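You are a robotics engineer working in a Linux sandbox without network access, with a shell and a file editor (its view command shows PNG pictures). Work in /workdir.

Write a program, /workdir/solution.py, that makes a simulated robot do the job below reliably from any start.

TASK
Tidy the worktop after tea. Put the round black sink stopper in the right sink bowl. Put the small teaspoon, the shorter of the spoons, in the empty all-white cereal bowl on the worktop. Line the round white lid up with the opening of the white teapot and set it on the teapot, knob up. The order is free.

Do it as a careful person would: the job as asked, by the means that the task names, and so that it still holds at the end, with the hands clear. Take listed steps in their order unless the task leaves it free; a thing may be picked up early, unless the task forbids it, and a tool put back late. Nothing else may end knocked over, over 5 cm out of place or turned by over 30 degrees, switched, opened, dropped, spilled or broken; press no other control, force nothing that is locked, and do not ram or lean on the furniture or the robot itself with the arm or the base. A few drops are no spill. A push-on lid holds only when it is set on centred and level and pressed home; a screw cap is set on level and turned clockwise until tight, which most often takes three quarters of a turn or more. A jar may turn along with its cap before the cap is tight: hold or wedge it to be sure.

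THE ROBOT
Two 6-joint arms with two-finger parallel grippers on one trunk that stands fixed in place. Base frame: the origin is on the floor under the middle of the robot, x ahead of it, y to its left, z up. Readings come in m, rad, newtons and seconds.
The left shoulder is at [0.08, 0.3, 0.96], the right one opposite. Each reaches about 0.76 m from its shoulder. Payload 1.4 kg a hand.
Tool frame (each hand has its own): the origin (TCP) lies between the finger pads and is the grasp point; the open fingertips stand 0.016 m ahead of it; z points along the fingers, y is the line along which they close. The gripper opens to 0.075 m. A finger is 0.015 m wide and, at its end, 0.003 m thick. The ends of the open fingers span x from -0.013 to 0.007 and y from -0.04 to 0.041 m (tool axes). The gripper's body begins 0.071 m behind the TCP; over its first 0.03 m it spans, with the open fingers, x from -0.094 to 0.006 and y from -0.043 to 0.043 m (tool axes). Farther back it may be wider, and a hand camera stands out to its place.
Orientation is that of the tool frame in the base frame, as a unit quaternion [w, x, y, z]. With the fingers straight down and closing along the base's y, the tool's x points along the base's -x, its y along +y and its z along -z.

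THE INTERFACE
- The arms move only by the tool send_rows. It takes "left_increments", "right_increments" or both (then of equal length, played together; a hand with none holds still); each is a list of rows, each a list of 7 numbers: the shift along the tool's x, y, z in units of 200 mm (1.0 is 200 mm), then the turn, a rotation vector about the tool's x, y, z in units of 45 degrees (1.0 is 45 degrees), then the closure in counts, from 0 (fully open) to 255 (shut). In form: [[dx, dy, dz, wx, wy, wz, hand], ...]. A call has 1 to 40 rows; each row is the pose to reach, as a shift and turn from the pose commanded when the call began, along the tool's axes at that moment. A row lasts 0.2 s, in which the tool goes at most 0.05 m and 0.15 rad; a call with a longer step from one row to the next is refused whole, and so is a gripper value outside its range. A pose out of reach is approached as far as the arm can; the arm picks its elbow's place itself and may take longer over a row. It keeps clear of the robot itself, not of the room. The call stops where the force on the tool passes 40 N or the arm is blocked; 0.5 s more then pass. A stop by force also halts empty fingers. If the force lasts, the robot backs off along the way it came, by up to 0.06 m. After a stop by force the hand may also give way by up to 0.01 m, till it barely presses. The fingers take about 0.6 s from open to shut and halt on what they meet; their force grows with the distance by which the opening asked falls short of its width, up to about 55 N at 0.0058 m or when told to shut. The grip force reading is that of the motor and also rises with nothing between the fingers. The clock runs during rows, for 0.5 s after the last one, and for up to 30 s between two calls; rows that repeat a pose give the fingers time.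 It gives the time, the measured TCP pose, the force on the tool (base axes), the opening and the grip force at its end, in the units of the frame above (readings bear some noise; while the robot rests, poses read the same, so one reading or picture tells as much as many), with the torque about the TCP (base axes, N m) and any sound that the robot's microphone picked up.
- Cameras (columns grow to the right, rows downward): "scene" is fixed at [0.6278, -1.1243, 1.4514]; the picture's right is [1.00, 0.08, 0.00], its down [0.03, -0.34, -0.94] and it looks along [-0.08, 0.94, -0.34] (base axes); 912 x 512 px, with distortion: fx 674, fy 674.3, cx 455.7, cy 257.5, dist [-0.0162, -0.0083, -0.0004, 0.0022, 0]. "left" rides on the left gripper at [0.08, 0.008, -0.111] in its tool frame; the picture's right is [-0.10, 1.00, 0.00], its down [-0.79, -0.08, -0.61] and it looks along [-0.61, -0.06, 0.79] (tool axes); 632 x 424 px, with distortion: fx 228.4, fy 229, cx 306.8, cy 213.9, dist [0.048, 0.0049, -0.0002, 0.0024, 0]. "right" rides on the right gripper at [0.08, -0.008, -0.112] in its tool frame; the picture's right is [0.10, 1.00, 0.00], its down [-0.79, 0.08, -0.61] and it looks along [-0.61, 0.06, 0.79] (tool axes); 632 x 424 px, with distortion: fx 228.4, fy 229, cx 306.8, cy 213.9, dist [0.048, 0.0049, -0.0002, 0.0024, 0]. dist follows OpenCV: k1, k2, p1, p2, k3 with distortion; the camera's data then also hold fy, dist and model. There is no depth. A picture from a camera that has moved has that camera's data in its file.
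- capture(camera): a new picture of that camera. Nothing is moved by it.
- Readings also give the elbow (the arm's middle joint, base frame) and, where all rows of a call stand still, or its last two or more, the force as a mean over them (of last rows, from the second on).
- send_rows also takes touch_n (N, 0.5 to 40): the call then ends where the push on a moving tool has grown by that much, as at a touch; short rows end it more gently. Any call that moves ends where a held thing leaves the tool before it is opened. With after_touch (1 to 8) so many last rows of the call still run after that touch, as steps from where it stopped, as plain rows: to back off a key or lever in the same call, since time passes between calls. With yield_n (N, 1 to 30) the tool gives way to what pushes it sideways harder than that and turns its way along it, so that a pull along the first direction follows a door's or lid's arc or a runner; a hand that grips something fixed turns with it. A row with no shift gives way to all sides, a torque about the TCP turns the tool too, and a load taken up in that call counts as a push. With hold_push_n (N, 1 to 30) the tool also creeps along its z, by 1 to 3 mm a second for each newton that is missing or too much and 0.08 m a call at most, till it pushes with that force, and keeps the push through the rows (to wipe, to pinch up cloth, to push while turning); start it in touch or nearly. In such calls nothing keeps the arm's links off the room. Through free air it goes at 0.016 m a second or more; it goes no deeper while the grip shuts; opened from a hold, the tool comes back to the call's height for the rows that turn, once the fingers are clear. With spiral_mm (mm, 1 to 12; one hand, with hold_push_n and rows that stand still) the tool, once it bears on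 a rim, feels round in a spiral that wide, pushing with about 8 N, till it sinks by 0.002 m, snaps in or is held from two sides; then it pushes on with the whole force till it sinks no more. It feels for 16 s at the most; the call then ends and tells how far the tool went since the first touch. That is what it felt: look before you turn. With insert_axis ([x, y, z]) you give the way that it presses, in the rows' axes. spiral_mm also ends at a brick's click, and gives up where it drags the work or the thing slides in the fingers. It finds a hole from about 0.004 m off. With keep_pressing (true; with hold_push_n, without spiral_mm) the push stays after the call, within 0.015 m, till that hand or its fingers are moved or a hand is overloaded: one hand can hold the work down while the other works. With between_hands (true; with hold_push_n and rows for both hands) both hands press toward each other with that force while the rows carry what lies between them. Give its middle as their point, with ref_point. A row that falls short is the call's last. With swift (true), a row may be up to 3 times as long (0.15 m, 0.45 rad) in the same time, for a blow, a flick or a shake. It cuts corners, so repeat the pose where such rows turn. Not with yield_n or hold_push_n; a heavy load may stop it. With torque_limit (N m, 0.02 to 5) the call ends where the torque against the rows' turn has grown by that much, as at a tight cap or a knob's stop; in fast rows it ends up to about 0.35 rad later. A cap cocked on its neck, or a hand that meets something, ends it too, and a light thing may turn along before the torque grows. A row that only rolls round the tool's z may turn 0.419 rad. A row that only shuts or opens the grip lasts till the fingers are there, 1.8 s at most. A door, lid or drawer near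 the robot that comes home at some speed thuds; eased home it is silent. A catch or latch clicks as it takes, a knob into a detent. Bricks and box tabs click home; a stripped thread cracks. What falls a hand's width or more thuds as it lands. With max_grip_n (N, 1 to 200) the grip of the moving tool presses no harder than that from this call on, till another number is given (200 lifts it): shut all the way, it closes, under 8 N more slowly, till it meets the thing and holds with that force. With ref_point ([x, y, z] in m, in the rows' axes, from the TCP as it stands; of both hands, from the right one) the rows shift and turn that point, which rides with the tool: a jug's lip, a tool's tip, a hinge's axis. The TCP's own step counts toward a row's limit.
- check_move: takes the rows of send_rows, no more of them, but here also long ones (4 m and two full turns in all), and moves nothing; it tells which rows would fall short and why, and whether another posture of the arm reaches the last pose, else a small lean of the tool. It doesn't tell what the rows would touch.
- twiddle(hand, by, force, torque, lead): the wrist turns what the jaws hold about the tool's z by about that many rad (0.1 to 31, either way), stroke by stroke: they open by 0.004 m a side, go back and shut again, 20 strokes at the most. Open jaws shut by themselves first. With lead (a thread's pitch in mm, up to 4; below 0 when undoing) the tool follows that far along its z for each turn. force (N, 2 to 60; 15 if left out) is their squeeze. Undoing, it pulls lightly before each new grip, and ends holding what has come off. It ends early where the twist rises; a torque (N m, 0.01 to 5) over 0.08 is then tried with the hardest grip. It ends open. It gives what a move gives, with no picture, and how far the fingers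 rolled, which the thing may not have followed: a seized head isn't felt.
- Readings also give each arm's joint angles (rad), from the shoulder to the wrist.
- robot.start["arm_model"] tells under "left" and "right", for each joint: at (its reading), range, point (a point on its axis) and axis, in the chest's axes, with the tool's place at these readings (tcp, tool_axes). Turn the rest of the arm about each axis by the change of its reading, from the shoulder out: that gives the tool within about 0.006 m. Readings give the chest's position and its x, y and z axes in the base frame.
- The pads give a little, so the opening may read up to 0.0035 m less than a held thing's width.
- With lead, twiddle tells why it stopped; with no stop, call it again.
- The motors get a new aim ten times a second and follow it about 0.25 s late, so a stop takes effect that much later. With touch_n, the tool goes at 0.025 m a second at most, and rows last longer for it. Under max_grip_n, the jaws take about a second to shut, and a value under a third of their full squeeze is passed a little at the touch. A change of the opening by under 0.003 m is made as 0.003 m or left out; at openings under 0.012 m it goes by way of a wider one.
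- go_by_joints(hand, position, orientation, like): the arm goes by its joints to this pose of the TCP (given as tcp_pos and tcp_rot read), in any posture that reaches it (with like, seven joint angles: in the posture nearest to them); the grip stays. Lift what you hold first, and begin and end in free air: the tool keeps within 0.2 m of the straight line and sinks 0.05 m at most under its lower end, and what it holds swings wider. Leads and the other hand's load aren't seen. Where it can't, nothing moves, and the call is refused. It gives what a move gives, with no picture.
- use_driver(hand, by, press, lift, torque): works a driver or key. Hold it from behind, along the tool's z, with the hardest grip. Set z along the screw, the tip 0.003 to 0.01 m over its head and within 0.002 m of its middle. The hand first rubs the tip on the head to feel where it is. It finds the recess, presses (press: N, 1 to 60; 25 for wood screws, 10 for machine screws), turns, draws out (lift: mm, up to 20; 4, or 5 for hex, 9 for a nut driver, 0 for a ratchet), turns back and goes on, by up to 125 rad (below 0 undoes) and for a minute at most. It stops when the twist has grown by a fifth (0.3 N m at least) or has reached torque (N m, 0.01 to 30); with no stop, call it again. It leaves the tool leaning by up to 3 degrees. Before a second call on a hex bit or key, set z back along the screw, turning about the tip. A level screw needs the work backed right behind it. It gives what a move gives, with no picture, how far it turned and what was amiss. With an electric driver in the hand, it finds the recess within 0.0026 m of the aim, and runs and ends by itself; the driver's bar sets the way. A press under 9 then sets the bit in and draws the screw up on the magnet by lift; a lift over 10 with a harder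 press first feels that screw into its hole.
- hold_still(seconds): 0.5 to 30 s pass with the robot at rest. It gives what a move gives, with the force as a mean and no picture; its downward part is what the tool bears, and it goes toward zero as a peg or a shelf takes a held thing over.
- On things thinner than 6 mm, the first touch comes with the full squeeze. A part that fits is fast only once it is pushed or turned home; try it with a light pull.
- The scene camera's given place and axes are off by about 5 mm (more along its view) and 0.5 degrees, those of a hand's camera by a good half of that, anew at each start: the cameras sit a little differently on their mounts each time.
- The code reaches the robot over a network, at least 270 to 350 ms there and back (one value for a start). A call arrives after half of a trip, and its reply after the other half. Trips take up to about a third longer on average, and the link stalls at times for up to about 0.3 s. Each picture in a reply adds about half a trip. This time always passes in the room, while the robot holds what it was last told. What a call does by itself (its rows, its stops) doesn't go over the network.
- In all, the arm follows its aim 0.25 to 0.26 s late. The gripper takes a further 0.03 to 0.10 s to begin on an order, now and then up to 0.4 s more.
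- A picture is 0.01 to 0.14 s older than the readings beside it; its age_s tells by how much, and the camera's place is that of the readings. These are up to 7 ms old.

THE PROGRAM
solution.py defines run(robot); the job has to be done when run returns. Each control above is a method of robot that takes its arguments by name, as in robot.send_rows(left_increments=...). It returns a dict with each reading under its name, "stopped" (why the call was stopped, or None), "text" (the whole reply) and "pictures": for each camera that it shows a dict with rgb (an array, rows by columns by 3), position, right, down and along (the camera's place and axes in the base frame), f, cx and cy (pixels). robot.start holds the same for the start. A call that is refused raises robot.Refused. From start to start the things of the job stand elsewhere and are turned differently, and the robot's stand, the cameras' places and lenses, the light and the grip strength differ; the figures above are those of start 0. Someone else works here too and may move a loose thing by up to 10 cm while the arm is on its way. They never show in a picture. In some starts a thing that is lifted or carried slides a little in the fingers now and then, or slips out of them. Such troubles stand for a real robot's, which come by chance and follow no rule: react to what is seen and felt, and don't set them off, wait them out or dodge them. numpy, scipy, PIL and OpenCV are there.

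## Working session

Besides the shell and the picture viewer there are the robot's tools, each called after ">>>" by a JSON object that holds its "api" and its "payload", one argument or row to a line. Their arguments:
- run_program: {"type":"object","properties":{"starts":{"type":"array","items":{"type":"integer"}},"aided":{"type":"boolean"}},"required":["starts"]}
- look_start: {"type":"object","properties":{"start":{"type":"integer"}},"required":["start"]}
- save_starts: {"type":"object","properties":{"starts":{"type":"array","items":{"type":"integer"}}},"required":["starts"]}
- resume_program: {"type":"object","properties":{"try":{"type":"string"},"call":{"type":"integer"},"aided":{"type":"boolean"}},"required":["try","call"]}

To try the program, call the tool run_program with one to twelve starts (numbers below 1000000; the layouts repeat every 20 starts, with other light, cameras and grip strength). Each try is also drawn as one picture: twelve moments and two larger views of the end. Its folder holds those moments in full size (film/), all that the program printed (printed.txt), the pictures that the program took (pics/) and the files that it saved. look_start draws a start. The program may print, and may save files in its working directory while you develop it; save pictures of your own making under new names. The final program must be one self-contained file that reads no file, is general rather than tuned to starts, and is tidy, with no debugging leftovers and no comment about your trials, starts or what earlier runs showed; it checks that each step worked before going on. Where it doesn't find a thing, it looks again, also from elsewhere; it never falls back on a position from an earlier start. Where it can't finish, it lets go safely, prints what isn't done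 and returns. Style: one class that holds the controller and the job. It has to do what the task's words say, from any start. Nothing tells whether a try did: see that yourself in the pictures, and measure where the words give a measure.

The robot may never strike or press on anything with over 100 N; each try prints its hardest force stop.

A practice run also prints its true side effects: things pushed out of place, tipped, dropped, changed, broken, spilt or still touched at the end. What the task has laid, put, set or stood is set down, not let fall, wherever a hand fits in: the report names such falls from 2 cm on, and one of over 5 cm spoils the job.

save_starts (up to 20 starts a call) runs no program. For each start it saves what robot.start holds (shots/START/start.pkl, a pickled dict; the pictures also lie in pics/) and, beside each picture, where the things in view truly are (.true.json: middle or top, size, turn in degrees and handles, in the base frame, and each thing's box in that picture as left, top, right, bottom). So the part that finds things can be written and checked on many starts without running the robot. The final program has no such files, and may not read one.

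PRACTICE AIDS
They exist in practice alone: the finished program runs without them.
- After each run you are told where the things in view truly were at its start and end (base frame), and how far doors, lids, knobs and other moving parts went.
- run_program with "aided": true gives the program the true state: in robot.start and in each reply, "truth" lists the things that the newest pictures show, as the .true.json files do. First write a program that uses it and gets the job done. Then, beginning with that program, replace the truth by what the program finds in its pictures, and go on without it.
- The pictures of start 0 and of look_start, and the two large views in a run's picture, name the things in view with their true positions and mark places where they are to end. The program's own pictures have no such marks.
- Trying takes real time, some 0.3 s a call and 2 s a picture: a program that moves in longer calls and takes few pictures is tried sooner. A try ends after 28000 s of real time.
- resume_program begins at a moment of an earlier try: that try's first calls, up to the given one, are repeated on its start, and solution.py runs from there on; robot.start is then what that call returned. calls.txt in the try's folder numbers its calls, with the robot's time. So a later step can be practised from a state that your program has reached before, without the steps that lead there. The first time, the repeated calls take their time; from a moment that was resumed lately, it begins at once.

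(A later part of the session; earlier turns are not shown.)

```bash
cd /workdir/dev; sed -n 1,300p p5_job.py
```

```text
from p4_room import *

HOVER = 0.045
# How far each joint at least trails its command while it turns.
FRICTION = np.array([0, .01, .006, .006, 0, 0])
# The sine of the angle from above at which each thing is best looked at.
STEEPNESS = {"stopper": 0.85, "spoon": 0.8, "lid": 0.65, "bowl": 0.6, "teapot": 0.3}


def around(place, span, step):
    steps = np.arange(-span, span + 1e-6, step)
    return place + grid(steps, steps, [0])


def pinpoint(name, view, mask, place, rot=UPRIGHT, turn=0.01):
    """The fit of fine edges within about a centimetre of a place, or None."""
    steps = np.arange(-0.012, 0.0121, 0.002)
    return detect(name, view, mask, place + grid(steps, steps, steps[2:-2]), 0.0015, rot, turn)


def agreed(fits):
    """The strongest group of sightings that lie close together."""
    places = np.array([true_place(fit) for fit in fits]).reshape(-1, 3)
    near = np.linalg.norm(places[:, None] - places, axis=-1) < 0.07
    votes = near @ np.array([fit.worth for fit in fits]) ** 3
    return [fit for fit, close in zip(fits, near[votes.argmax()]) if close] if fits else []


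def first_sightings(view):
    """What an uncalibrated picture seems to show."""
    fits, bodies, heights = [], [], TOP + np.array([-.025, 0, .025])
    for name in ("teapot", "bowl", "lid", "stopper", "sink"):
        x, y = ((.55, .8), (.1, .42)) if name == "sink" else ((.3, .84), (-.46, .45))
        fit = detect(name, view, open_part(view, bodies), grid(np.arange(*x, .01), np.arange(*y, .01), heights), .008, turn=.05)
        if fit and (name != "teapot" or fit.quality > 0.5):
            fit.key = name
            fits.append(fit)
            bodies += [solid(name, fit.place)] if name in PROFILES else []
    return fits


class Tidier:
    """The controller of the two arms, and the job."""

    def __init__(self, robot):
        self.robot, self.reading = robot, dict(robot.start)
        self.random = np.random.default_rng(0)
        self.sink, self.things, self.placed = None, {}, {}
        self.arms = [Record(name=name, base=np.array([.06, y, .96]), offsets=np.zeros(6), mount=np.zeros(6),
                            opening=OPEN, load=None, anchored=True, parked=False) for name, y in (("right", -.3), ("left", .3))]
        for arm in self.arms:
            arm.aim = self.joints(arm)

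    # Moving

    def read_pose(self, arm):
        w, x, y, z = self.reading[f"{arm.name}_tcp_rot"]
        return np.array(self.reading[f"{arm.name}_tcp_pos"]), Rotation.from_quat([x, y, z, w]).as_matrix()

    def joints(self, arm):
        return solve_joints(arm, *self.read_pose(arm)) + arm.offsets

    def pose(self, arm):
        return tool_pose(arm, self.joints(arm))

    def width(self, arm):
        return self.reading[f"{arm.name}_gripper_width"]

    def play(self, arm, path):
        """Send the arm through joint angles, one set to a row."""
        arm.parked = False
        for part in np.array_split(path - arm.offsets, (len(path) + 19) // 20):
            (pos, rot), (places, rots) = tool_pose(arm, arm.aim), tool_pose(arm, part)
            rows = np.c_[(places - pos) @ rot / 0.2, Rotation.from_matrix(rot.T @ rots).as_rotvec() / (np.pi / 4),
                         np.full(len(part), 255 * (1 - arm.opening / OPEN))]
            reply = self.robot.send_rows(**{f"{arm.name}_increments": rows.tolist()})
            self.reading.update(reply)
            arm.aim = part[-1]
            trouble = reply["stopped"] or next((key for key in reply if "out of reach" in key), None)
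            if trouble:
                arm.aim, arm.anchored = self.joints(arm) - arm.offsets, False
                raise RuntimeError(trouble)

    def anchor(self, arm):
        """After a move that ended early, make the commanded pose known again by commanding it outright."""
        pose = {"position": self.reading[f"{arm.name}_tcp_pos"], "orientation": self.reading[f"{arm.name}_tcp_rot"]}
        aim = self.joints(arm) - arm.offsets
        self.reading.update(self.robot.go_by_joints(hand=arm.name, like=self.reading[f"{arm.name}_joint angles"], **pose))
        arm.aim, arm.anchored = aim, True

    def follow(self, arm, stations, pace=1.0):
        """Go through joint angles by straight stretches, at an even pace."""
        stations = np.vstack([arm.aim + arm.offsets, stations])
        dense = np.vstack([np.linspace(first, last, 30) for first, last in zip(stations, stations[1:])])
        pos, rot = tool_pose(arm, dense)
        steps = np.max([np.linalg.norm(np.diff(pos, axis=0), axis=1) / 0.03, np.linalg.norm(np.diff(rot, axis=0), axis=(1, 2)) / 0.16,
                        abs(np.diff(dense, axis=0)).max(1) / 0.1], 0)
        effort = np.r_[0, np.cumsum(steps + 1e-9)]
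        marks = np.r_[np.linspace(0, effort[-1], int(effort[-1] / pace) + 2)[1:], effort[-1], effort[-1]]
        self.play(arm, np.transpose([np.interp(marks, effort, column) for column in dense.T]))

    def rise(self, arm, height, pace=0.4):
        """Go straight up or down, as far as the arm reaches."""
        pos, rot = self.pose(arm)
        stations = solve_joints(arm, pos + np.linspace(0, height, 12)[:, None] * UP, rot)
        self.follow(arm, stations[:1 + np.cumprod(slack(arm, stations[1:]) > -0.05).sum()], pace)

    def nudge(self, arm, goal):
        """One slow small step that makes up for how far the joints trail their command."""
        now, aim = self.joints(arm), arm.aim + arm.offsets
        lag, way = np.clip(aim - now, -0.05, 0.05), np.sign(goal - now) * (abs(goal - now) > 0.004)
        lag += way * np.maximum(FRICTION - way * lag, 0)
        self.play(arm, aim + np.outer([.15, .5, .85, 1, 1], goal + lag - aim))

    def lower(self, arm, pos, rot):
        """Creep straight down to a pose, stopping early on what is in the way. Gives the height that is left."""
        left, stalls = self.pose(arm)[0][2] - pos[2], 0
        for _ in range(40):
            if left < 0.001 or stalls == 3:
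                break
            step = min(left, 0.0025 + left / 12)
            self.nudge(arm, solve_joints(arm, pos + (left - step) * UP, rot))
            before, left = left, self.pose(arm)[0][2] - pos[2]
            stalls = stalls + 1 if before - left < 0.25 * step else 0
        return left

    def grip(self, arm, opening):
        arm.opening = opening
        self.play(arm, np.tile(arm.aim + arm.offsets, (2, 1)))

    # Planning

    def clearance(self, arm, joints, handled=None):
        """The gap between the arm and everything else. With a thing to be handled, the fingertips may come close."""
        centres, radii = hull(arm, joints, GRIPS[handled].opening) if handled else hull(arm, joints, arm.opening, arm.load)
        other = self.arms[arm is self.arms[0]]
        other_centres, other_radii = hull(other, self.joints(other), other.opening)
        obstacles = [np.c_[other_centres, 0 * other_radii, other_radii + 0.025][::4]]
        obstacles += [rings(name, thing.place, thing.rot) for name, thing in {**self.things, **self.placed}.items() if name != handled]
        room = room_distance(centres, self.sink)
        if handled:
            room += np.maximum(0.034 - np.linalg.norm(centres - tool_pose(arm, joints)[0][..., None, :], axis=-1), 0)
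        elif arm.load:
            room[..., -1] = np.minimum(room[..., -1], centres[..., -1, 0] - self.sink[0] - FRONT_EDGE + 0.03)
        room[..., 14:] = np.minimum(room, box_distance(centres, [-1, -1, 0], [.13, 1, 1.02]))[..., 14:]
        return (np.minimum(room, ring_distance(centres, np.vstack(obstacles))) - radii).min(-1)

    def ease(self, arm, name, pos, rot, heights):
        """How freely the arm stands at each tool pose and straight above it, and how near it is; -inf where it can't.

        With the load already in hand, tighter poses will do than while the grasp is being chosen."""
        joints, leeway = solve_joints(arm, pos + np.array(heights)[:, None, None] * UP, rot), 0.25 if arm.load else 0
        free = np.minimum((slack(arm, joints).min(0) - 0.02) / 0.15, 1)
        good = free > -leeway
        free[good] = np.minimum(free[good], (self.clearance(arm, joints[:, good], name).min(0) - 0.004) / 0.016)
        detour = np.linalg.norm(joints[-1] - self.joints(arm), axis=1)
        return np.where(free > -leeway, 2 * np.sign(free) * np.sqrt(abs(free)) - 0.1 * detour, -np.inf)

    def choose_berth(self, arm, load, berths):
        """The best tool pose for setting down a load, and its merit."""
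        rot = berths.rot @ load.rot.T
        pos = berths.place - rot @ load.place
        merit = self.ease(arm, load.name, pos, rot, berths.heights) - berths.cost
        best = merit.argmax()
        return Record(pos=pos[best], rot=rot[best], merit=merit[best], height=berths.heights[-1])

    def choose_grasp(self, name, thing, berths):
        """The best arm and tool pose for taking a thing so that it can be set down at one of the berths, or None."""
        ways, options, best = grasps(name, thing), [], None
        for arm in self.arms:
            merit = self.ease(arm, name, ways.pos, ways.rot, [0, HOVER / 2, HOVER]) - ways.cost
            options += [Record(arm=arm, pos=pos, rot=rot, merit=own, height=HOVER)
                        for pos, rot, own in zip(ways.pos, ways.rot, merit) if own > -np.inf]
        for option in sorted(options, key=lambda option: -option.merit):
            if best and option.merit + 1.7 < best.merit:
                break
            option.merit += self.choose_berth(option.arm, held(name, thing, option.pos, option.rot), berths).merit
            if option.merit > (best.merit if best else -np.inf):
                best = option
        return best

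    def route(self, arm, goal):
        """Stations of a way to the given joint angles that keeps clear of everything."""
        ends = np.array([arm.aim + arm.offsets, goal])
        tight = self.clearance(arm, ends) - 0.003
        for margin in (0.03, 0.018, 0.008):
            nodes = ends[0] + self.random.choice([0, 0, .3, .5, .7, 1, 1], (600, 1)) * (ends[1] - ends[0])
            nodes += self.random.normal(size=nodes.shape) * self.random.uniform(0.05, 0.45, (len(nodes), 1))
            raised = ends[:, None] - np.outer([.1, .2, .3, .45, .6], [0, 1, 0, 0, 0, 0])
            nodes = np.vstack([*raised, nodes])
            nodes = nodes[slack(arm, nodes) > 0]
            nodes = np.vstack([ends, nodes[self.clearance(arm, nodes) > margin][:120]])
            lengths = np.linalg.norm((nodes[:, None] - nodes) * [2, 2, 1.5, 1, .7, .5], axis=-1) + 0.1
            cleared = set()
            for _ in range(400):
                before, way = dijkstra(lengths, indices=1, return_predecessors=True)[1], [0]
                while before[way[-1]] >= 0:
                    way.append(before[way[-1]])
                if len(way) == 1:
                    break
                for i, j in set(zip(way, way[1:])) - cleared:
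                    path = np.linspace(nodes[i], nodes[j], int(lengths[i, j] / 0.04) + 2)
                    needed = np.minimum(margin, (tight + 0.05 * np.linalg.norm(path[:, None] - ends, axis=-1)).min(1))
                    if (self.clearance(arm, path) < needed).any():
                        lengths[i, j] = lengths[j, i] = np.inf
                        break
                    cleared.add((i, j))
                else:
                    return nodes[way[1:]]
        raise RuntimeError("there is no clear way for the arm")

    def travel(self, arm, goal):
        """Take the arm to the given joint angles, with the other arm out of the way."""
        other = self.arms[arm is self.arms[0]]
        if slack(arm, goal) < -0.05:
            raise RuntimeError("a pose is out of reach")
        if not other.parked:
            self.park(other)
        for station in self.route(arm, goal):
            self.follow(arm, station, 0.7 if arm.load else 1)

    def park(self, arm):
        for station in self.route(arm, mirrored(arm, PARKED) + arm.offsets):
            self.follow(arm, station)
        arm.parked = True

    # Looking

    def picture(self, arm):
        reply = self.robot.capture(camera=arm.name)
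        self.reading.update(reply)
        arm.view = make_view(arm, reply["pictures"][arm.name], self.read_pose(arm), self.width(arm))
        return arm.view

    def sight(self, view, name, place):
        """The mask of a picture in which a thing near a place may show: free of the gripper, its load and nearer things."""
        nearer = [solid(other, thing.place) for other, thing in self.things.items() if other != name and other in PROFILES
                  and (place is None or np.linalg.norm(thing.place - view.pos) < np.linalg.norm(place - view.pos))]
        load = view.arm.load
        if load:
            balls = balls_of(load.name, load.place, load.rot)
            nearer.append(view.tcp + (balls[:, None, :3] + balls[:, None, 3:] * np.r_[np.eye(3), -np.eye(3)]).reshape(-1, 3) @ view.tool.T)
        return open_part(view, nearer)

    def worktop(self, name, gap=0.025):
        """The places on the worktop where a thing could be, with a gap between its middle and the other things."""
        places = self.sink + grid(np.arange(FRONT_EDGE + .015, .17, .008), np.arange(-.74, .25, .008), [0])
        places = places[abs(room_distance(places + 0.03 * UP, self.sink) - 0.03) < 0.001]
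        others = [rings(other, thing.place, thing.rot) for other, thing in self.things.items() if other not in (name, "spoon")]
        return places[ring_distance(places + 0.03 * UP, np.vstack(others + [np.empty((0, 5))])) > gap]

    def survey(self):
        """Look round with both hands, find the sink and the things, and calibrate the arms on them."""
        for arm in self.arms:
            pos = self.pose(arm)[0]
            if pos[2] < 1:
                self.follow(arm, solve_joints(arm, np.array([pos[0] - 0.02, pos[1], 1]), attitude(0, 0.1)))
        views, sightings = [], []
        for swing in (0, 0.1, -0.1):
            for arm in self.arms:
                for joints in SURVEY + swing * np.array([1, 0, 0, 1, 1, 1]):
                    self.follow(arm, mirrored(arm, joints))
                    views.append(self.picture(arm))
                self.follow(arm, mirrored(arm, PARKED))
                arm.parked = True
                find_mount(arm, [view for view in views if view.arm is arm])
            for view in views[-2 * len(SURVEY):]:
                place_camera(view)
                sightings += first_sightings(view)
            groups = {}
            for name in ("sink", "teapot", "bowl", "lid", "stopper"):
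                group = agreed([fit for fit in sightings if fit.key == name and all(
                    np.linalg.norm((fit.place - others[0].place)[:2]) > (0.13 if key == "sink" else 0.06) for key, others in groups.items())])
                if len(group) > 1:
                    groups[name] = sorted(group, key=lambda fit: -fit.worth)
            if len(groups) == 5:
                break
        if "sink" not in groups or len(groups) < 3:
            raise RuntimeError("the sink and the things on the worktop were not found")
        places = calibrate(self.arms, sum(groups.values(), []))
        for span, step in ((0.03, 0.006), (0.012, 0.004)):
            self.things = {name: Record(place=place, rot=UPRIGHT) for name, place in places.items() if name != "sink"}
            sightings = []
            for view in views:
                for name, place in places.items():
                    mask = self.sight(view, name, None if name == "sink" else place)
                    fit = detect("worktop" if name == "sink" else name, view, mask, around(place, span, step), step, turn=0.02)
                    if fit:
                        fit.key = name
                        sightings.append(fit)
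            places.update(calibrate(self.arms, sightings))
        self.sink = places.pop("sink")
        for name, place in places.items():
            self.things[name] = Record(place=place, rot=direction(name, [fit for fit in sightings if fit.key == name]))
        spoon = detect_spoon(views, [self.sight(view, "spoon", None) for view in views], self.worktop("spoon"))
        if spoon.quality > 0.25:
            self.things["spoon"] = spoon

    def viewpoint(self, arm, name, thing, near):
        """Joint angles, not far from the given ones, at which the hand's camera has a thing in full sight from close by."""
```

```bash
cd /workdir/dev; sed -n 301,600p p5_job.py; cat devtail.py build.py
```

```text
        view, balls = Record(**{**vars(arm.view), "opening": self.width(arm)}), balls_of(name, thing.place, thing.rot)
        middle, mask = balls[:, :3].mean(0), self.sight(view, name, view.pos)
        outline = balls[:, :3] + (balls[:, 3:] + 0.012) * unit(balls[:, :3] - middle)
        best = np.array([near, mirrored(arm, PARKED)])
        for spread in (0.5, 0.3, 0.15, 0.08):
            joints = self.random.choice(best, 2500) + spread * self.random.normal(size=(2500, 6)) * [.5, .7, .7, 1, 1, 1]
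            joints = np.vstack([best, joints])
            joints = joints[slack(arm, joints) > 0.03]
            pos, rot = tool_pose(arm, joints)
            seen = sample(mask, project(view, view.tcp + (outline - pos[:, None]) @ rot @ view.tool.T)).mean(1)
            ray = pos + rot @ view.seat - middle
            cost = (0.6 * np.linalg.norm(joints - near, axis=1) + 8 * (1 - seen) + 8 * np.maximum(STEEPNESS[name] - unit(ray)[:, 2], 0)
                    + 10 * np.maximum(np.linalg.norm(ray, axis=1) - 0.2, 0))
            order = np.argsort(cost)[:800]
            cost = cost[order] + 500 * np.maximum(0.03 - self.clearance(arm, joints[order]), 0)
            best = joints[order[np.argsort(cost)[:25]]]
        if self.clearance(arm, best[0]) < 0.02:
            raise RuntimeError(f"there is no room to look at the {name}")
        return best[0]

    def spot(self, name, view, mask, places, step):
        """A thing's pose from one picture, or None."""
        if name == "spoon":
            spoon = detect_spoon([view], [mask], places)
            return spoon if spoon.quality > 0.3 else None
        fit = detect(name, view, mask, places, step)
        if name == "stopper" and (fit or len(places) < 100):
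            dish = pinpoint("dish", view, mask, fit.place * [1, 1, 0] + TOP * UP if fit else places.mean(0))
            fit = dish if dish and dish.quality > 0.55 else fit
        if fit and abs(fit.place[2] - TOP) < 0.015:
            ray = unit(fit.place - view.pos)
            return Record(place=fit.place + 0.5 * ray * ray[2] * (TOP - fit.place[2]), rot=direction(name, [fit]), quality=fit.quality)

    def look(self, arm, wanted):
        """Take a picture, place the wanted thing anew and note any other that has moved. Tells whether the wanted one shows."""
        view, seen = self.picture(arm), False
        for name in dict.fromkeys([*self.things, wanted]):
            thing = self.things.get(name)
            mask = self.sight(view, name, thing and thing.place)
            if name != wanted and (name == "spoon" or np.linalg.norm(thing.place - view.pos) > 0.45
                                   or sample(mask, project(view, solid(name, thing.place))).mean() < 0.8):
                continue
            found = thing and self.spot(name, view, mask, around(thing.place, 0.02, 0.005), 0.005)
            if not found:
                found = self.spot(name, view, self.sight(view, name, None), self.worktop(name), 0.007)
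                found = found if found and (name == "spoon" or found.quality > 0.55) else None
            if found and (name == wanted or np.linalg.norm(found.place - thing.place) > 0.02):
                if thing and unit(view.pos - found.place)[2] < 0.8 and name == "teapot":
                    found.rot = thing.rot
                self.things[name] = found
                seen = seen or name == wanted
        return seen

    def find(self, name, arm=None, near=None):
        """Look at a thing from close by. Where it isn't there, look for it from other places."""
        misses = 0 if name in self.things else 2
        for _ in range(12):
            thing = self.things[name] if misses < 2 else Record(place=self.random.choice(self.worktop(name)), rot=UPRIGHT)
            if arm is None or (misses and not arm.load):
                arm, near = self.arms[int(thing.place[1] > 0)], None
            start = mirrored(arm, self.random.choice(SURVEY)) if near is None or misses else near
            self.travel(arm, self.viewpoint(arm, name, thing, start))
            misses = 0 if self.look(arm, name) else misses + 1
            if not misses and np.linalg.norm(self.things[name].place - thing.place) < 0.02:
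                return
        raise RuntimeError(f"the {name} was not found")

    def known(self, name):
        """A thing's pose, after looking for it if need be."""
        if name not in self.things:
            self.find(name)
        return self.things[name]

    # Handling

    def holding(self, arm, name):
        low, high = GRIPS[name].widths
        return low < self.width(arm) < high

    def carried(self, arm):
        """The pose of the load in the room."""
        pos, rot = self.pose(arm)
        return Record(place=pos + rot @ arm.load.place, rot=rot @ arm.load.rot)

    def hover(self, arm, stop):
        self.travel(arm, solve_joints(arm, stop.pos + stop.height * UP, stop.rot))

    def reach_for(self, name, berths):
        """Bring a hand over a thing, going by fresh pictures. Gives the grasp."""
        for _ in range(5):
            planned = self.choose_grasp(name, self.known(name), berths)
            if planned:
                self.find(name, planned.arm, solve_joints(planned.arm, planned.pos + 0.06 * UP, planned.rot))
            else:
                self.find(name)
            thing = self.things[name]
            grasp = self.choose_grasp(name, thing, berths)
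            if not grasp:
                raise RuntimeError(f"the {name} is out of reach")
            if planned and grasp.arm is planned.arm:
                self.grip(grasp.arm, GRIPS[name].opening)
                self.hover(grasp.arm, grasp)
                if name == "lid" or not self.look(grasp.arm, name):
                    return grasp
                if np.linalg.norm(self.things[name].place - thing.place) < 0.012:
                    grasp.pos = grasp.pos + self.things[name].place - thing.place
                    return grasp
        raise RuntimeError(f"the {name} does not keep its place")

    def take(self, name, berths):
        """Pick a thing up so that it can be set down at one of the berths. Gives the arm that holds it."""
        grasp = self.reach_for(name, berths)
        arm = grasp.arm
        if self.lower(arm, grasp.pos, grasp.rot) > 0.008:
            raise RuntimeError(f"the fingers met something above the {name}")
        self.grip(arm, 0)
        if not self.holding(arm, name):
            self.grip(arm, GRIPS[name].opening)
            raise RuntimeError(f"the fingers missed the {name}")
        arm.load = held(name, self.things.pop(name), *self.pose(arm))
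        arm.load.origin = grasp
        self.rise(arm, HOVER, 0.25)
        if not self.holding(arm, name):
            raise RuntimeError(f"the {name} slipped out of the fingers")
        return arm

    def berth(self, arm, berths):
        berth = self.choose_berth(arm, arm.load, berths)
        if berth.merit == -np.inf:
            raise RuntimeError(f"the place for the {arm.load.name} is out of reach")
        return berth

    def let_go(self, arm, height):
        """Open the fingers and draw the hand straight up. Gives the pose in which the load was left."""
        thing, name, arm.load = self.carried(arm), arm.load.name, None
        self.grip(arm, GRIPS[name].opening)
        self.rise(arm, height)
        self.grip(arm, OPEN)
        return thing

    def put(self, arm, berth):
        """Lower the load until it is borne, and let go of it. Gives its pose there."""
        self.hover(arm, berth)
        self.lower(arm, berth.pos - 0.008 * UP, berth.rot)
        return self.let_go(arm, berth.height)

    def put_aside(self, arm, berth):
        """Set the load down on the worktop, to be taken again."""
        name, thing = arm.load.name, self.put(arm, berth)
        self.things[name] = flat(thing)

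    def recover(self):
        """After a mishap: note where a lost load fell, draw the hands up, and put back what they still hold."""
        for arm in self.arms:
            if not arm.anchored:
                self.anchor(arm)
            if arm.load and not self.holding(arm, arm.load.name):
                self.things[arm.load.name], arm.load = flat(self.carried(arm)), None
                self.grip(arm, 0.02)
            if not arm.parked and self.pose(arm)[0][2] < TOP + 0.2:
                self.rise(arm, HOVER)
            if arm.load:
                self.put_aside(arm, arm.load.origin)
            elif arm.opening < OPEN:
                self.grip(arm, OPEN)

    def aim_at(self, arm, name, berths_of):
        """With the load in hand, look at the thing that is to take it. Gives the berth."""
        berth = self.berth(arm, berths_of(self.things[name].place))
        self.find(name, arm, solve_joints(arm, berth.pos + (berth.height + 0.03) * UP, berth.rot))
        return self.berth(arm, berths_of(self.things[name].place))

    def confirm(self, arm, name, thing, shows):
        """Make sure that a thing lies where it was left, looking from other places if the first picture doesn't show it."""
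        for start in (self.joints(arm), *mirrored(arm, SURVEY[::2])):
            self.travel(arm, self.viewpoint(arm, name, thing, start))
            if shows(self.picture(arm)):
                return
        raise RuntimeError(f"the {name} does not show in its place")

    # The job

    def stow_stopper(self):
        berths = sink_berths(self.sink)
        arm = self.take("stopper", berths)
        self.picture(arm)
        stopper = self.put(arm, self.berth(arm, berths))
        floor = np.r_[stopper.place[:2], SINK_FLOOR]
        self.confirm(arm, "stopper", stopper, lambda view: pinpoint("dish", view, open_part(view), floor, turn=0.03))

    def stow_spoon(self):
        arm = self.take("spoon", bowl_berths(self.known("bowl").place))
        self.picture(arm)
        self.put(arm, self.aim_at(arm, "bowl", bowl_berths))
        self.confirm(arm, "bowl", self.things["bowl"], lambda view: True)

    def bring_lid_nearer(self, berths):
        """Set the lid down by the front edge, where the hand can take it as flat as the reach to the teapot needs."""
        places = self.worktop("lid", 0.08)
        places = places[abs(places[:, 0] - self.sink[0] - FRONT_EDGE - 0.055) < 0.004][::4]
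        for place in sorted(places, key=lambda place: np.linalg.norm(place - self.things["lid"].place)):
            if self.choose_grasp("lid", Record(place=place, rot=UPRIGHT), berths):
                arm = self.take("lid", level_berths(place))
                return self.put_aside(arm, self.berth(arm, level_berths(place)))
        raise RuntimeError("the teapot is out of reach")

    def measure_lid(self, arm, view):
        """Note how the lid sits in the fingers, going by its underside."""
        lid = self.carried(arm)
        fit = pinpoint("underside", view, open_part(view), lid.place, lid.rot, 0.1)
        if fit:
            arm.load.place, arm.load.rot = (fit.place - view.tcp) @ view.tool, view.tool.T @ fit.rot
        return fit

    def peep(self, arm, berth):
        """A picture from a little behind a berth on the teapot, with the camera just above the rim."""
        for back in (0.05, 0.07, 0.09):
            joints = solve_joints(arm, berth.pos + 0.055 * UP - back * berth.rot[:, 2], berth.rot @ about(1, 0.15))
            if slack(arm, joints) > 0:
                break
        self.travel(arm, joints)
        return self.picture(arm)

    def line_up(self, arm):
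        """Measure the teapot's rim and the lid in one picture, and hold the lid over the opening. Gives the berth."""
        for _ in range(4):
            berth = self.berth(arm, teapot_berths(self.things["teapot"].place))
            view, teapot = self.peep(arm, berth), self.things["teapot"]
            self.measure_lid(arm, view)
            rim = pinpoint("rim", view, self.sight(view, "teapot", view.pos), teapot.place)
            if rim and rim.quality > 0.5:
                teapot.place = rim.place
                break
            self.aim_at(arm, "teapot", teapot_berths)
        turn = Record(**vars(level_berths(teapot.place + LID_SEAT * UP)))
        turn.cost = np.linalg.norm(turn.rot @ arm.load.rot.T - berth.rot, axis=(1, 2)) * 10
        berth = self.berth(arm, turn)
        self.hover(arm, berth)
        self.measure_lid(arm, self.picture(arm))
        berth.pos = turn.place[0] - berth.rot @ arm.load.place
        return berth

    def fit_lid(self):
        berths = teapot_berths(self.known("teapot").place)
        if not self.choose_grasp("lid", self.known("lid"), berths):
            self.bring_lid_nearer(berths)
        arm = self.take("lid", berths)
        self.aim_at(arm, "teapot", teapot_berths)
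        for allowance in (0.003, 0.004, 0.005, 0.005):
            berth = self.line_up(arm)
            if self.lower(arm, berth.pos - 0.004 * UP, berth.rot) < 0.004 + allowance:
                break
            self.rise(arm, berth.height)
        else:
            raise RuntimeError("the lid does not go into the teapot's opening")
        self.placed["lid"] = self.let_go(arm, berth.height)
        view = self.peep(arm, berth)
        self.seam = pinpoint("seam", view, open_part(view), self.things["teapot"].place + LID_SEAT * UP, turn=0.05)

    def attempt(self, step):
        """Do a step, and tell whether it worked."""
        try:
            step()
        except (RuntimeError, self.robot.Refused) as trouble:
            print(f"{step.__name__.replace('_', ' ')}: {trouble}")
            return False
        return True

    def withdraw(self):
        for arm in self.arms:
            self.park(arm)

    def run(self):
        left = {"the stopper is not in the sink": self.stow_stopper, "the teaspoon is not in the bowl": self.stow_spoon,
                "the lid is not on the teapot": self.fit_lid}
        if self.attempt(self.survey):
            for _ in range(3):
                for task, step in list(left.items()):
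                    if self.attempt(step):
                        del left[task]
                    else:
                        self.attempt(self.recover)
            self.attempt(self.withdraw)
        print(f"Not done: {'; '.join(left)}." if left else "Done.")


def run(robot):
    Tidier(robot).run()
import pickle, time, traceback, copy, sys
np.set_printoptions(suppress=True, precision=3, linewidth=200)
NM={'stopper':'sink stopper','lid':'teapot lid','bowl':'cereal bowl','teapot':'teapot','spoon':'teaspoon','sink':'right sink bowl'}
TR=[]
def tr(*a): TR.append(' '.join(map(str,a)))
def callers(): return '/'.join(f.name for f in traceback.extract_stack() if f.name in vars(Tidier) and f.name not in('run','picture','attempt'))
class Spy:
    def __init__(s,r): s.r=r; s.start=r.start; s.Refused=r.Refused; s.n=0; s.pic=None; s.truth={}; s.calls=[]; s.last=None
    def __getattr__(s,k):
        def f(**a):
            o=getattr(s.r,k)(**a); s.n+=1
            if k=='capture': s.pic=o['pictures'][a['camera']]; s.last=o.get('truth')
            for t in (o.get('truth') or []) if k=='capture' else []:
                if 'centre' in t and t['name'] in NM.values():
                    old=s.truth.get(t['name']); s.truth[t['name']]=t
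                    if old and np.linalg.norm(np.subtract(old['centre'],t['centre']))>.004 and not any(a.load and NM[a.load.name]==t['name'] for a in s.J.arms): tr(f'   [{s.n}] TRUTH',t['name'],old['centre'],'->',t['centre'],t['yaw'],t['tilt'])
            s.calls.append((k,callers(),{x:y for x,y in o.items() if x not in('pictures','text','arm_model','truth')}))
            if o.get('stopped') or any('reach' in x for x in o): tr(f'   [{s.n}] STOP',callers(),o['stopped'],[(x,o[x]) for x in o if 'reach' in x])
            for x in o:
                if 'sound' in x or 'hear' in x: tr(f'   [{s.n}] SOUND',callers(),x,o[x])
            return o
        return f
def mm(v): return str((np.array(v)*1e3).round(1).tolist()).replace(' ','')
class Dev(Tidier):
    log=[]
    def say(s,*a): tr(f'[{s.robot.n}]',*a)
    def picture(s,arm):
        v=super().picture(arm)
        s.log.append(dict(cam=arm.name,pic=s.robot.pic,tag=callers(),n=s.robot.n,truth=s.robot.last,state={k:x for k,x in s.reading.items() if k not in('pictures','text','truth','arm_model')},
            offsets=arm.offsets.copy(),mount=arm.mount.copy(),things=copy.deepcopy(s.things),placed=copy.deepcopy(s.placed),load=arm.load and Record(name=arm.load.name,place=arm.load.place.copy(),rot=arm.load.rot.copy()),sink=s.sink))
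        return v
    def err(s,n):
        t=s.robot.truth.get(NM[n]); e=s.things[n]
        if not t: return f'{n} {e.place}'
        p=np.r_[t['centre'][:2],t['centre'][2]-t['size'][2]/2]+(.0044*level(np.radians(t['yaw'])) if n=='teapot' else 0)
        y=np.degrees(np.arctan2(e.rot[1,0],e.rot[0,0]))-t['yaw']-90*(n=='stopper'); m=360 if n=='spoon' else 180
        return f'{n} e{((e.place-p)*1e3).round().astype(int).tolist()}'.replace(', ',',')+(f' yaw{(y+m/2)%m-m/2:.0f}' if n in('spoon','stopper','teapot') else '')
    def survey(s):
        super().survey(); s.say('survey',len(s.log),s.sink[:2],' | '.join(map(s.err,s.things)))
    def look(s,arm,w):
        r=super().look(arm,w); s.say('look',f'#{len(s.log)-1}',arm.name[0],*((s.err(w),f'q{getattr(s.things[w],"quality",0):.2f} d{np.linalg.norm(s.things[w].place-arm.view.pos):.2f}') if r else (w,'MISSED'))); return r
    def lower(s,arm,pos,rot):
        n=s.robot.n; r=super().lower(arm,pos,rot); s.say('lower',s.robot.n-n,mm(s.pose(arm)[0]-pos),'push',((tool_pose(arm,arm.aim+arm.offsets)[0]-s.pose(arm)[0])*1e3).round().astype(int),'F',np.round(s.reading[arm.name+'_contact_force']).astype(int)); return r
    def grip(s,arm,o):
        super().grip(arm,o)
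        if o==0: s.say('grip',s.width(arm))
    def measure_lid(s,arm,view):
        a=arm.load.place; f=super().measure_lid(arm,view); s.say('lid in hand',f'#{len(s.log)-1}',*((f'q{f.quality:.2f}',mm(arm.load.place-a)) if f else ('MISSED',))); return f
    def fit_lid(s):
        super().fit_lid(); f=s.seam; s.say('seam',*((f'q{f.quality:.2f}',mm(f.place-s.things['teapot'].place-LID_SEAT*UP),f.rot[:2,2]) if f else ('MISSED',)))
    def attempt(s,step):
        import io,contextlib
        b=io.StringIO()
        with contextlib.redirect_stdout(b): r=super().attempt(step)
        if b.getvalue(): s.say('FAIL',b.getvalue().strip()); print(b.getvalue().strip())
        return r
_pin=pinpoint
def pinpoint(name,view,mask,place,*a,**k):
    f=_pin(name,view,mask,place,*a,**k)
    if name=='rim' or (name=='dish' and place[2]<.8): tr('     ',name,*((f'q{f.quality:.2f}',mm(f.place-place)) if f else ('MISSED',)))
    return f
def run(robot):
    J=Dev(Spy(robot)); J.robot.J=J; t0=time.process_time()
    try: J.run()
    except Exception: traceback.print_exc(file=sys.stdout)
    J.say('end',J.reading['clock'],'cpu',round(time.process_time()-t0),'pics',len(J.log)); pickle.dump(J.log,open('log.pkl','wb')); pickle.dump(J.robot.calls,open('calls.pkl','wb')); open('trace.txt','w').write('\n'.join(TR)+'\n')
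import sys,re
parts=[open(f'/workdir/dev/{n}.py').read() for n in('p1_geometry','p2_vision','p3_marks','p4_room','p5_job')]
src=parts[0].rstrip()+''.join('\n\n\n'+re.sub(r'^from p\d\w+ import \*\n+','',p).rstrip() for p in parts[1:])+'\n'
if len(sys.argv)>1: src+='\n\n'+open('/workdir/dev/devtail.py').read()+(open(sys.argv[2]).read() if len(sys.argv)>2 else '')
open('/workdir/solution.py','w').write(src); compile(src,'solution.py','exec'); print(len(src.splitlines()),'lines')
```

```bash
cd /workdir; ls runs; ls runs/016* | head -40; cat dev/vw.py dev/ed.py dev/cl.py; cat dev/t14.py
```

```text
002_start0
003_start0
003_start7
004_start0
005_start0
006_start0
007_start0
008_start0
009_start1
010_start0
010_start12
010_start16
010_start17
010_start19
010_start3
010_start6
010_start9
011_start3
012_start0
012_start3
013_start3
014_start1
015_start0
015_start1
015_start12
015_start6
016_start13
016_start17
016_start19
016_start6
runs/016_start13:
calls.pkl
calls.txt
film
film.png
log.pkl
pics
printed.txt
solution.py
trace.txt

runs/016_start17:
calls.pkl
calls.txt
film
film.png
log.pkl
pics
printed.txt
solution.py
trace.txt

runs/016_start19:
calls.pkl
calls.txt
film
film.png
log.pkl
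pics
printed.txt
solution.py
trace.txt

runs/016_start6:
calls.pkl
calls.txt
film
film.png
log.pkl
pics
# python vw.py cols scale run:idx[:name[:w:h]] ...   draws the program's estimate (or refit) of name
from data import *
from p5_job import *
import functools
@functools.cache
def LL(run): return pickle.load(open(f'/workdir/runs/{run}/log.pkl','rb'))
def ent(run,i):
    e,v,T=entry(run,i,LL(run)); return e,v,T
def full(r): a,b=r.split('.'); return f'{int(a):03d}_start{b}'
def raw(e,sc): return cv2.resize(e['pic']['rgb'][...,::-1],None,fx=sc,fy=sc,interpolation=cv2.INTER_CUBIC if sc>1 else cv2.INTER_AREA)[::-1,::-1].copy()
if __name__=='__main__':
    cols,sc=int(sys.argv[1]),float(sys.argv[2]); ims=[]
    for a in sys.argv[3:]:
        a=a.split(':'); e,v,T=ent(full(a[0]),int(a[1])); im=raw(e,sc)
        if len(a)>2:
            n=a[2]; w,h=(int(a[3]),int(a[4])) if len(a)>3 else (200,160)
            if n=='tcp': p=v.tcp
            elif n in e['things']:
                p=e['things'][n].place
                if n in PROFILES:
                    f=detect(n,v,open_part(v),around(p,.02,.005),.005)
                    if f: im=draw(v,[f],sc,False); print(a,f'q{f.quality:.2f} seen{f.seen:.2f}',f.place-p,f.rot[:,2])
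                    p=p+UP*PROFILES[n][:,1].mean()
            else: p=np.array(T[n]['centre'])
            im=crop(im,v,p,w,h,sc)
        cv2.putText(im,':'.join(a[:2]),(4,14),0,.45,(0,0,255),1); ims.append(im)
    sheet(ims,cols)
class Ed:
    def __init__(s,f): s.f=f'/workdir/dev/{f}.py'; s.s=open(s.f).read()
    def sub(s,a,b):
        assert s.s.count(a)==1,(s.s.count(a),a); s.s=s.s.replace(a,b); return s
    def between(s,a,b,new):
        i=s.s.index(a); j=s.s.index(b,i) if b else len(s.s); s.s=s.s[:i]+new+s.s[j:]; return s
    def save(s): compile(s.s,s.f,'exec'); open(s.f,'w').write(s.s)
# python cl.py run first last : calls with tcp, force, width
from vw import *
C=pickle.load(open(f'/workdir/runs/{full(sys.argv[1])}/calls.pkl','rb')); h=sys.argv[4] if len(sys.argv)>4 else 'right'
for n in range(int(sys.argv[2]),int(sys.argv[3])+1):
    k,c,o=C[n-1]
    if h+'_tcp_pos' in o: print(n,'/'.join(dict.fromkeys(c.split('/')[-4:-1])),o[h+'_tcp_pos'],np.round(o[h+'_contact_force']).astype(int),o[h+'_gripper_width'],o['stopped'] or '')
from t13 import *
from p5_job import *
class Fake:
    def __init__(s):
        s.start={}
        for n,y in(('right',-.3),('left',.3)):
            a=Record(name=n,base=np.array([.06,y,.96])); p,r=tool_pose(a,mirrored(a,PARKED)); x,y,z,w=Rotation.from_matrix(r).as_quat()
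            s.start.update({n+'_tcp_pos':p,n+'_tcp_rot':[w,x,y,z],n+'_gripper_width':.075})
def world(s):
    T=layout(s); J=Tidier(Fake()); J.sink=np.array([T['mug'][0]+.145,T['mug'][1]+.795,TOP]); J.things={k:T[k] for k in('stopper','spoon','lid','bowl','teapot')}; return J
def att(r):
    z=r[:,2]; y=r[:,1]; lean=np.degrees(np.arcsin(y[2])); head=np.degrees(np.arctan2(-y[0],y[1])); f=level(np.radians(head)); return f'h{head:.0f} t{np.degrees(np.arctan2(z@f,-z[2])):.0f} l{lean:.0f}'
def plan(J,verbose=True):
    out=[]
    for n,b in(('stopper',lambda:sink_berths(J.sink)),('spoon',lambda:bowl_berths(J.things['bowl'].place)),('lid',lambda:teapot_berths(J.things['teapot'].place))):
        t0=time.time(); g=J.choose_grasp(n,J.things[n],b()); th=J.things.pop(n)
        if g:
            p=J.choose_berth(g.arm,held(n,th,g.pos,g.rot),b()); out.append(f'{n[:3]} {g.arm.name[0]} {g.merit:.1f} [{att(g.rot)} > {att(p.rot)}] {time.time()-t0:.0f}s')
        else: out.append(f'{n[:3]} NONE {time.time()-t0:.0f}s')
    return out
if __name__=='__main__':
    for s in range(20): print(s,' | '.join(plan(world(s))),flush=True)
```

```bash
cd /workdir; cat runs/016_start13/trace.txt; echo; cat runs/016_start17/trace.txt; cat dev/data.py; cat dev/t13.py
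```

```text
[28] survey 8 [0.68  0.282] teapot e[6,3,1] yaw0 | bowl e[6,3,0] | lid e[6,3,0] | stopper e[6,4,0] yaw-1 | spoon e[3,1,0] yaw-3
[30] look #8 l stopper e[5,4,-3] yaw5 q0.72 d0.21
[33] look #9 l stopper e[5,3,-2] yaw11 q0.60 d0.19
[44] lower 11 [0.3,0.1,4.4] push [-1  1 -9] F [-4  1  3]
[45] grip 0.002
[60] lower 11 [0.1,-0.3,4.4] push [-2  0 -6] F [ 0 -1  1]
   [65] TRUTH sink stopper [0.422, 0.234, 0.956] -> [0.607, 0.277, 0.694] 0.0 0
      dish q0.93 [-0.6,3.9,-2.9]
[69] look #12 r spoon e[6,1,0] yaw2 q0.66 d0.21
[72] look #13 r spoon e[1,1,0] yaw4 q0.44 d0.15
[84] lower 12 [0.6,1.0,0.9] push [-4 -2 -9] F [-1 -1  4]
[85] grip 0.002
[90] look #15 r bowl e[7,1,2] q0.92 d0.25
[109] lower 18 [3.2,1.2,7.5] push [ -4  -5 -23] F [-1  2  4]
   [114] TRUTH teaspoon [0.631, -0.163, 1.049] -> [0.636, -0.171, 0.957] -20.0 34
   [114] TRUTH cereal bowl [0.658, -0.172, 0.944] -> [0.661, -0.18, 0.944] -168.0 0
[117] look #17 r lid MISSED
[121] look #18 l lid MISSED
[124] look #19 l lid MISSED
[128] look #20 r lid MISSED
[130] look #21 r lid MISSED
[133] look #22 l lid MISSED
[136] look #23 r lid MISSED
[139] look #24 r lid MISSED
[142] look #25 l lid MISSED
[145] look #26 r lid MISSED
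[149] look #27 l lid MISSED
[153] look #28 r lid MISSED
[153] FAIL fit lid: the lid was not found
[157] look #29 r lid MISSED
[161] look #30 l lid MISSED
[163] look #31 l lid e[4,2,1] q1.00 d0.24
[165] look #32 l lid e[2,1,1] q1.00 d0.20
[169] look #33 l lid e[9,0,3] q0.82 d0.19
[180] lower 8 [1.0,0.1,0.4] push [-1  0 -3] F [0 0 3]
[181] grip 0.0184
[186] look #34 l teapot e[7,2,2] yaw0 q0.59 d0.31
[189] lid in hand #35 q0.76 [1.2,1.3,-0.3]
      rim q0.81 [4.8,4.8,-0.7]
[191] lid in hand #36 q0.74 [0.1,-0.3,-0.5]
[200] lower 9 [0.8,-0.3,4.6] push [  0   2 -17] F [ 4 -2  3]
   [205] TRUTH teapot lid [0.7, -0.01, 1.063] -> [0.705, -0.011, 1.039] 107.0 0
[205] seam q0.89 [1.0,0.8,1.4] [ 0.018 -0.011]
[208] end 483.9 cpu 26 pics 38

[28] survey 8 [0.722 0.23 ] teapot e[-1,1,1] yaw-2 | bowl e[-1,1,0] | lid e[-2,1,0] | stopper e[-2,2,0] yaw-2 | spoon e[-3,6,0] yaw-2
[31] look #8 l stopper e[-2,0,-1] yaw-8 q0.85 d0.21
[34] look #9 l stopper e[-2,2,-1] yaw10 q0.72 d0.19
[45] lower 11 [0.3,1.0,4.7] push [  0   0 -17] F [0 0 6]
[46] grip 0.0027
[60] lower 10 [1.5,0.6,6.3] push [-4 -1 -7] F [4 0 0]
   [65] TRUTH sink stopper [0.493, 0.146, 0.965] -> [0.651, 0.187, 0.694] -1.0 0
      dish q0.92 [-3.3,-4.4,-1.7]
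[70] look #12 r spoon e[-2,2,0] yaw1 q0.51 d0.21
[73] look #13 r spoon e[-6,4,0] yaw2 q0.62 d0.16
[84] lower 11 [-0.1,-0.3,1.5] push [ 0  2 -7] F [-4 -2  0]
[85] grip 0.0019
[90] look #15 r bowl MISSED
[94] look #16 r bowl e[-3,0,1] q0.93 d0.28
[109] lower 12 [1.1,0.5,3.7] push [ -4  -1 -19] F [-1 -1  2]
   [114] TRUTH teaspoon [0.566, -0.239, 1.015] -> [0.709, -0.253, 0.957] 161.0 35
[116] look #18 r lid e[-3,0,2] q0.87 d0.19
[126] lower 8 [0.1,0.4,-0.4] push [-2  0 -6] F [-1  1  2]
[127] grip 0.0188
[131] look #19 r teapot e[1,0,1] yaw-2 q0.65 d0.31
[134] lid in hand #20 q0.77 [0.5,0.4,0.8]
      rim q0.74 [2.0,-0.7,1.5]
[136] lid in hand #21 q0.85 [0.1,0.2,-0.1]
[144] lower 8 [0.0,0.7,7.0] push [  1   0 -20] F [-4 -1  2]
[147] lid in hand #22 q0.81 [-0.1,-0.4,0.1]
      rim q0.75 [-0.5,-0.5,0.0]
[149] lid in hand #23 q0.82 [0.0,0.3,0.1]
[159] lower 10 [0.8,0.8,3.2] push [  1  -2 -15] F [ 0 -1  4]
   [164] TRUTH teapot lid [0.694, -0.045, 1.066] -> [0.695, -0.043, 1.039] -129.0 0
[164] seam q0.90 [0.7,-0.4,0.2] [0.014 0.012]
[166] end 357.1 cpu 23 pics 25
import sys,pickle,glob,time; sys.path.insert(0,'/workdir/dev')
from p2_vision import *
np.set_printoptions(suppress=True,precision=3,linewidth=200)
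NM={'stopper':'sink stopper','lid':'teapot lid','bowl':'cereal bowl','teapot':'teapot','spoon':'teaspoon','sink':'right sink bowl'}
def mkarms(): return {n:Record(name=n,base=np.array([.06,y,.96]),offsets=np.zeros(6),mount=np.zeros(6)) for n,y in(('right',-.3),('left',.3))}
def pose_of(e):
    s=e['state']; h=e['cam']; w,x,y,z=s[h+'_tcp_rot']; return np.array(s[h+'_tcp_pos']),Rotation.from_quat([x,y,z,w]).as_matrix()
def tplace(t):
    if t['name']=='right sink bowl': return np.r_[t['top'][:2],TOP]
    p=np.r_[t['centre'][:2],t['centre'][2]-t['size'][2]/2]
    if abs(p[2]-TOP)<.0015: p[2]=TOP
    if t['name']=='teapot': p=p+.0044*level(np.radians(t['yaw']))
    return p
def load(run):
    L=pickle.load(open(f'/workdir/runs/{run}/log.pkl','rb')); arms=mkarms(); T={}
    V=[make_view(arms[e['cam']],e['pic'],pose_of(e),e['state'][e['cam']+'_gripper_width']) for e in L if e['cam']!='scene']
    for e in L:
        for t in e['truth'] or []:
            for k,n in NM.items():
                if t['name']==n and k not in T: T[k]=Record(place=tplace(t),yaw=np.radians(t['yaw']))
    return arms,V,T,L
RUNS=['009_start1']+[f'010_start{s}' for s in(0,3,6,9,12,16,17,19)]
def draw(v,fits,scale=1,mask=True):
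    im=np.clip(v.rgb[...,::-1]*130,0,255).astype(np.uint8)
    if mask: im[open_part(v)<.5]//=2
    im=cv2.resize(im,None,fx=scale,fy=scale,interpolation=cv2.INTER_CUBIC if scale>1 else cv2.INTER_AREA)
    for f in fits:
        pl=true_place(f); rot=v.axes.T@f.axes@f.rot; e,a,found,seen=find_edges(f.name,v,v.grey*0+1,2,pl,rot); u=project(v,contour(f.name,v,pl,rot)[0]); ok=found&(abs(((u-e)*a).sum(1))<.8)
        for p,o in zip((u+.5)*scale-.5,ok): cv2.circle(im,(int(p[0]*16),int(p[1]*16)),14,(0,200,0) if o else (0,0,255),-1,cv2.LINE_AA,4)
    return im[::-1,::-1].copy()
def sheet(ims,cols):
    H=max(i.shape[0] for i in ims); W=max(i.shape[1] for i in ims); ims=[cv2.copyMakeBorder(i,0,H-i.shape[0],0,W-i.shape[1],0) for i in ims]
    while len(ims)%cols: ims.append(ims[0]*0)
    cv2.imwrite('/workdir/dev/m.png',np.vstack([np.hstack(ims[i:i+cols]) for i in range(0,len(ims),cols)]))
def entry(run,i,L=None):
    L=L or pickle.load(open(f'/workdir/runs/{run}/log.pkl','rb')); e=L[i]; a=mkarms()[e['cam']]
    a.offsets=e.get('offsets',np.radians([0.3,0.8,-1.1,0.2,0.7,-4.6])); a.mount=e.get('mount',np.zeros(6)); a.load=e.get('load')
    v=make_view(a,e['pic'],pose_of(e),e['state'][e['cam']+'_gripper_width'])
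    T={k:t for t in e['truth'] or [] for k,n in NM.items() if t['name']==n}
    return e,v,T
def tpot(t): return np.r_[t['centre'][:2],TOP]+.0044*level(np.radians(t['yaw']))
def crop(im,v,p,w,h,scale):
    u=(np.array(v.grey.shape[::-1])-project(v,p))*scale; return cv2.getRectSubPix(im,(int(w*scale),int(h*scale)),tuple(map(float,u)))
from data import *
from p4_room import *
import json
def layout(s):
    T={}
    for c in('scene','left','right'):
        for t in json.load(open(f'/workdir/shots/{s}/pics/000_{c}.true.json'))['things']:
            for k,n in NM.items():
                if t['name']==n: T[k]=Record(place=tplace(t),rot=about(2,np.radians(t['yaw']+(90 if k=='stopper' else 0))))
            if t['name']=='dishwasher power button': T['btn']=t['centre']
            if t['name']=='dirty mug' and t['centre'][1]>T.get('mug',[0,-9])[1]: T['mug']=t['centre']
    return T
if __name__=='__main__':
  for s in range(20):
    T=layout(s); print(s,[k for k in NM if k not in T],T.get('btn'),T.get('mug'),T['sink'].place if 'sink' in T else None)
```

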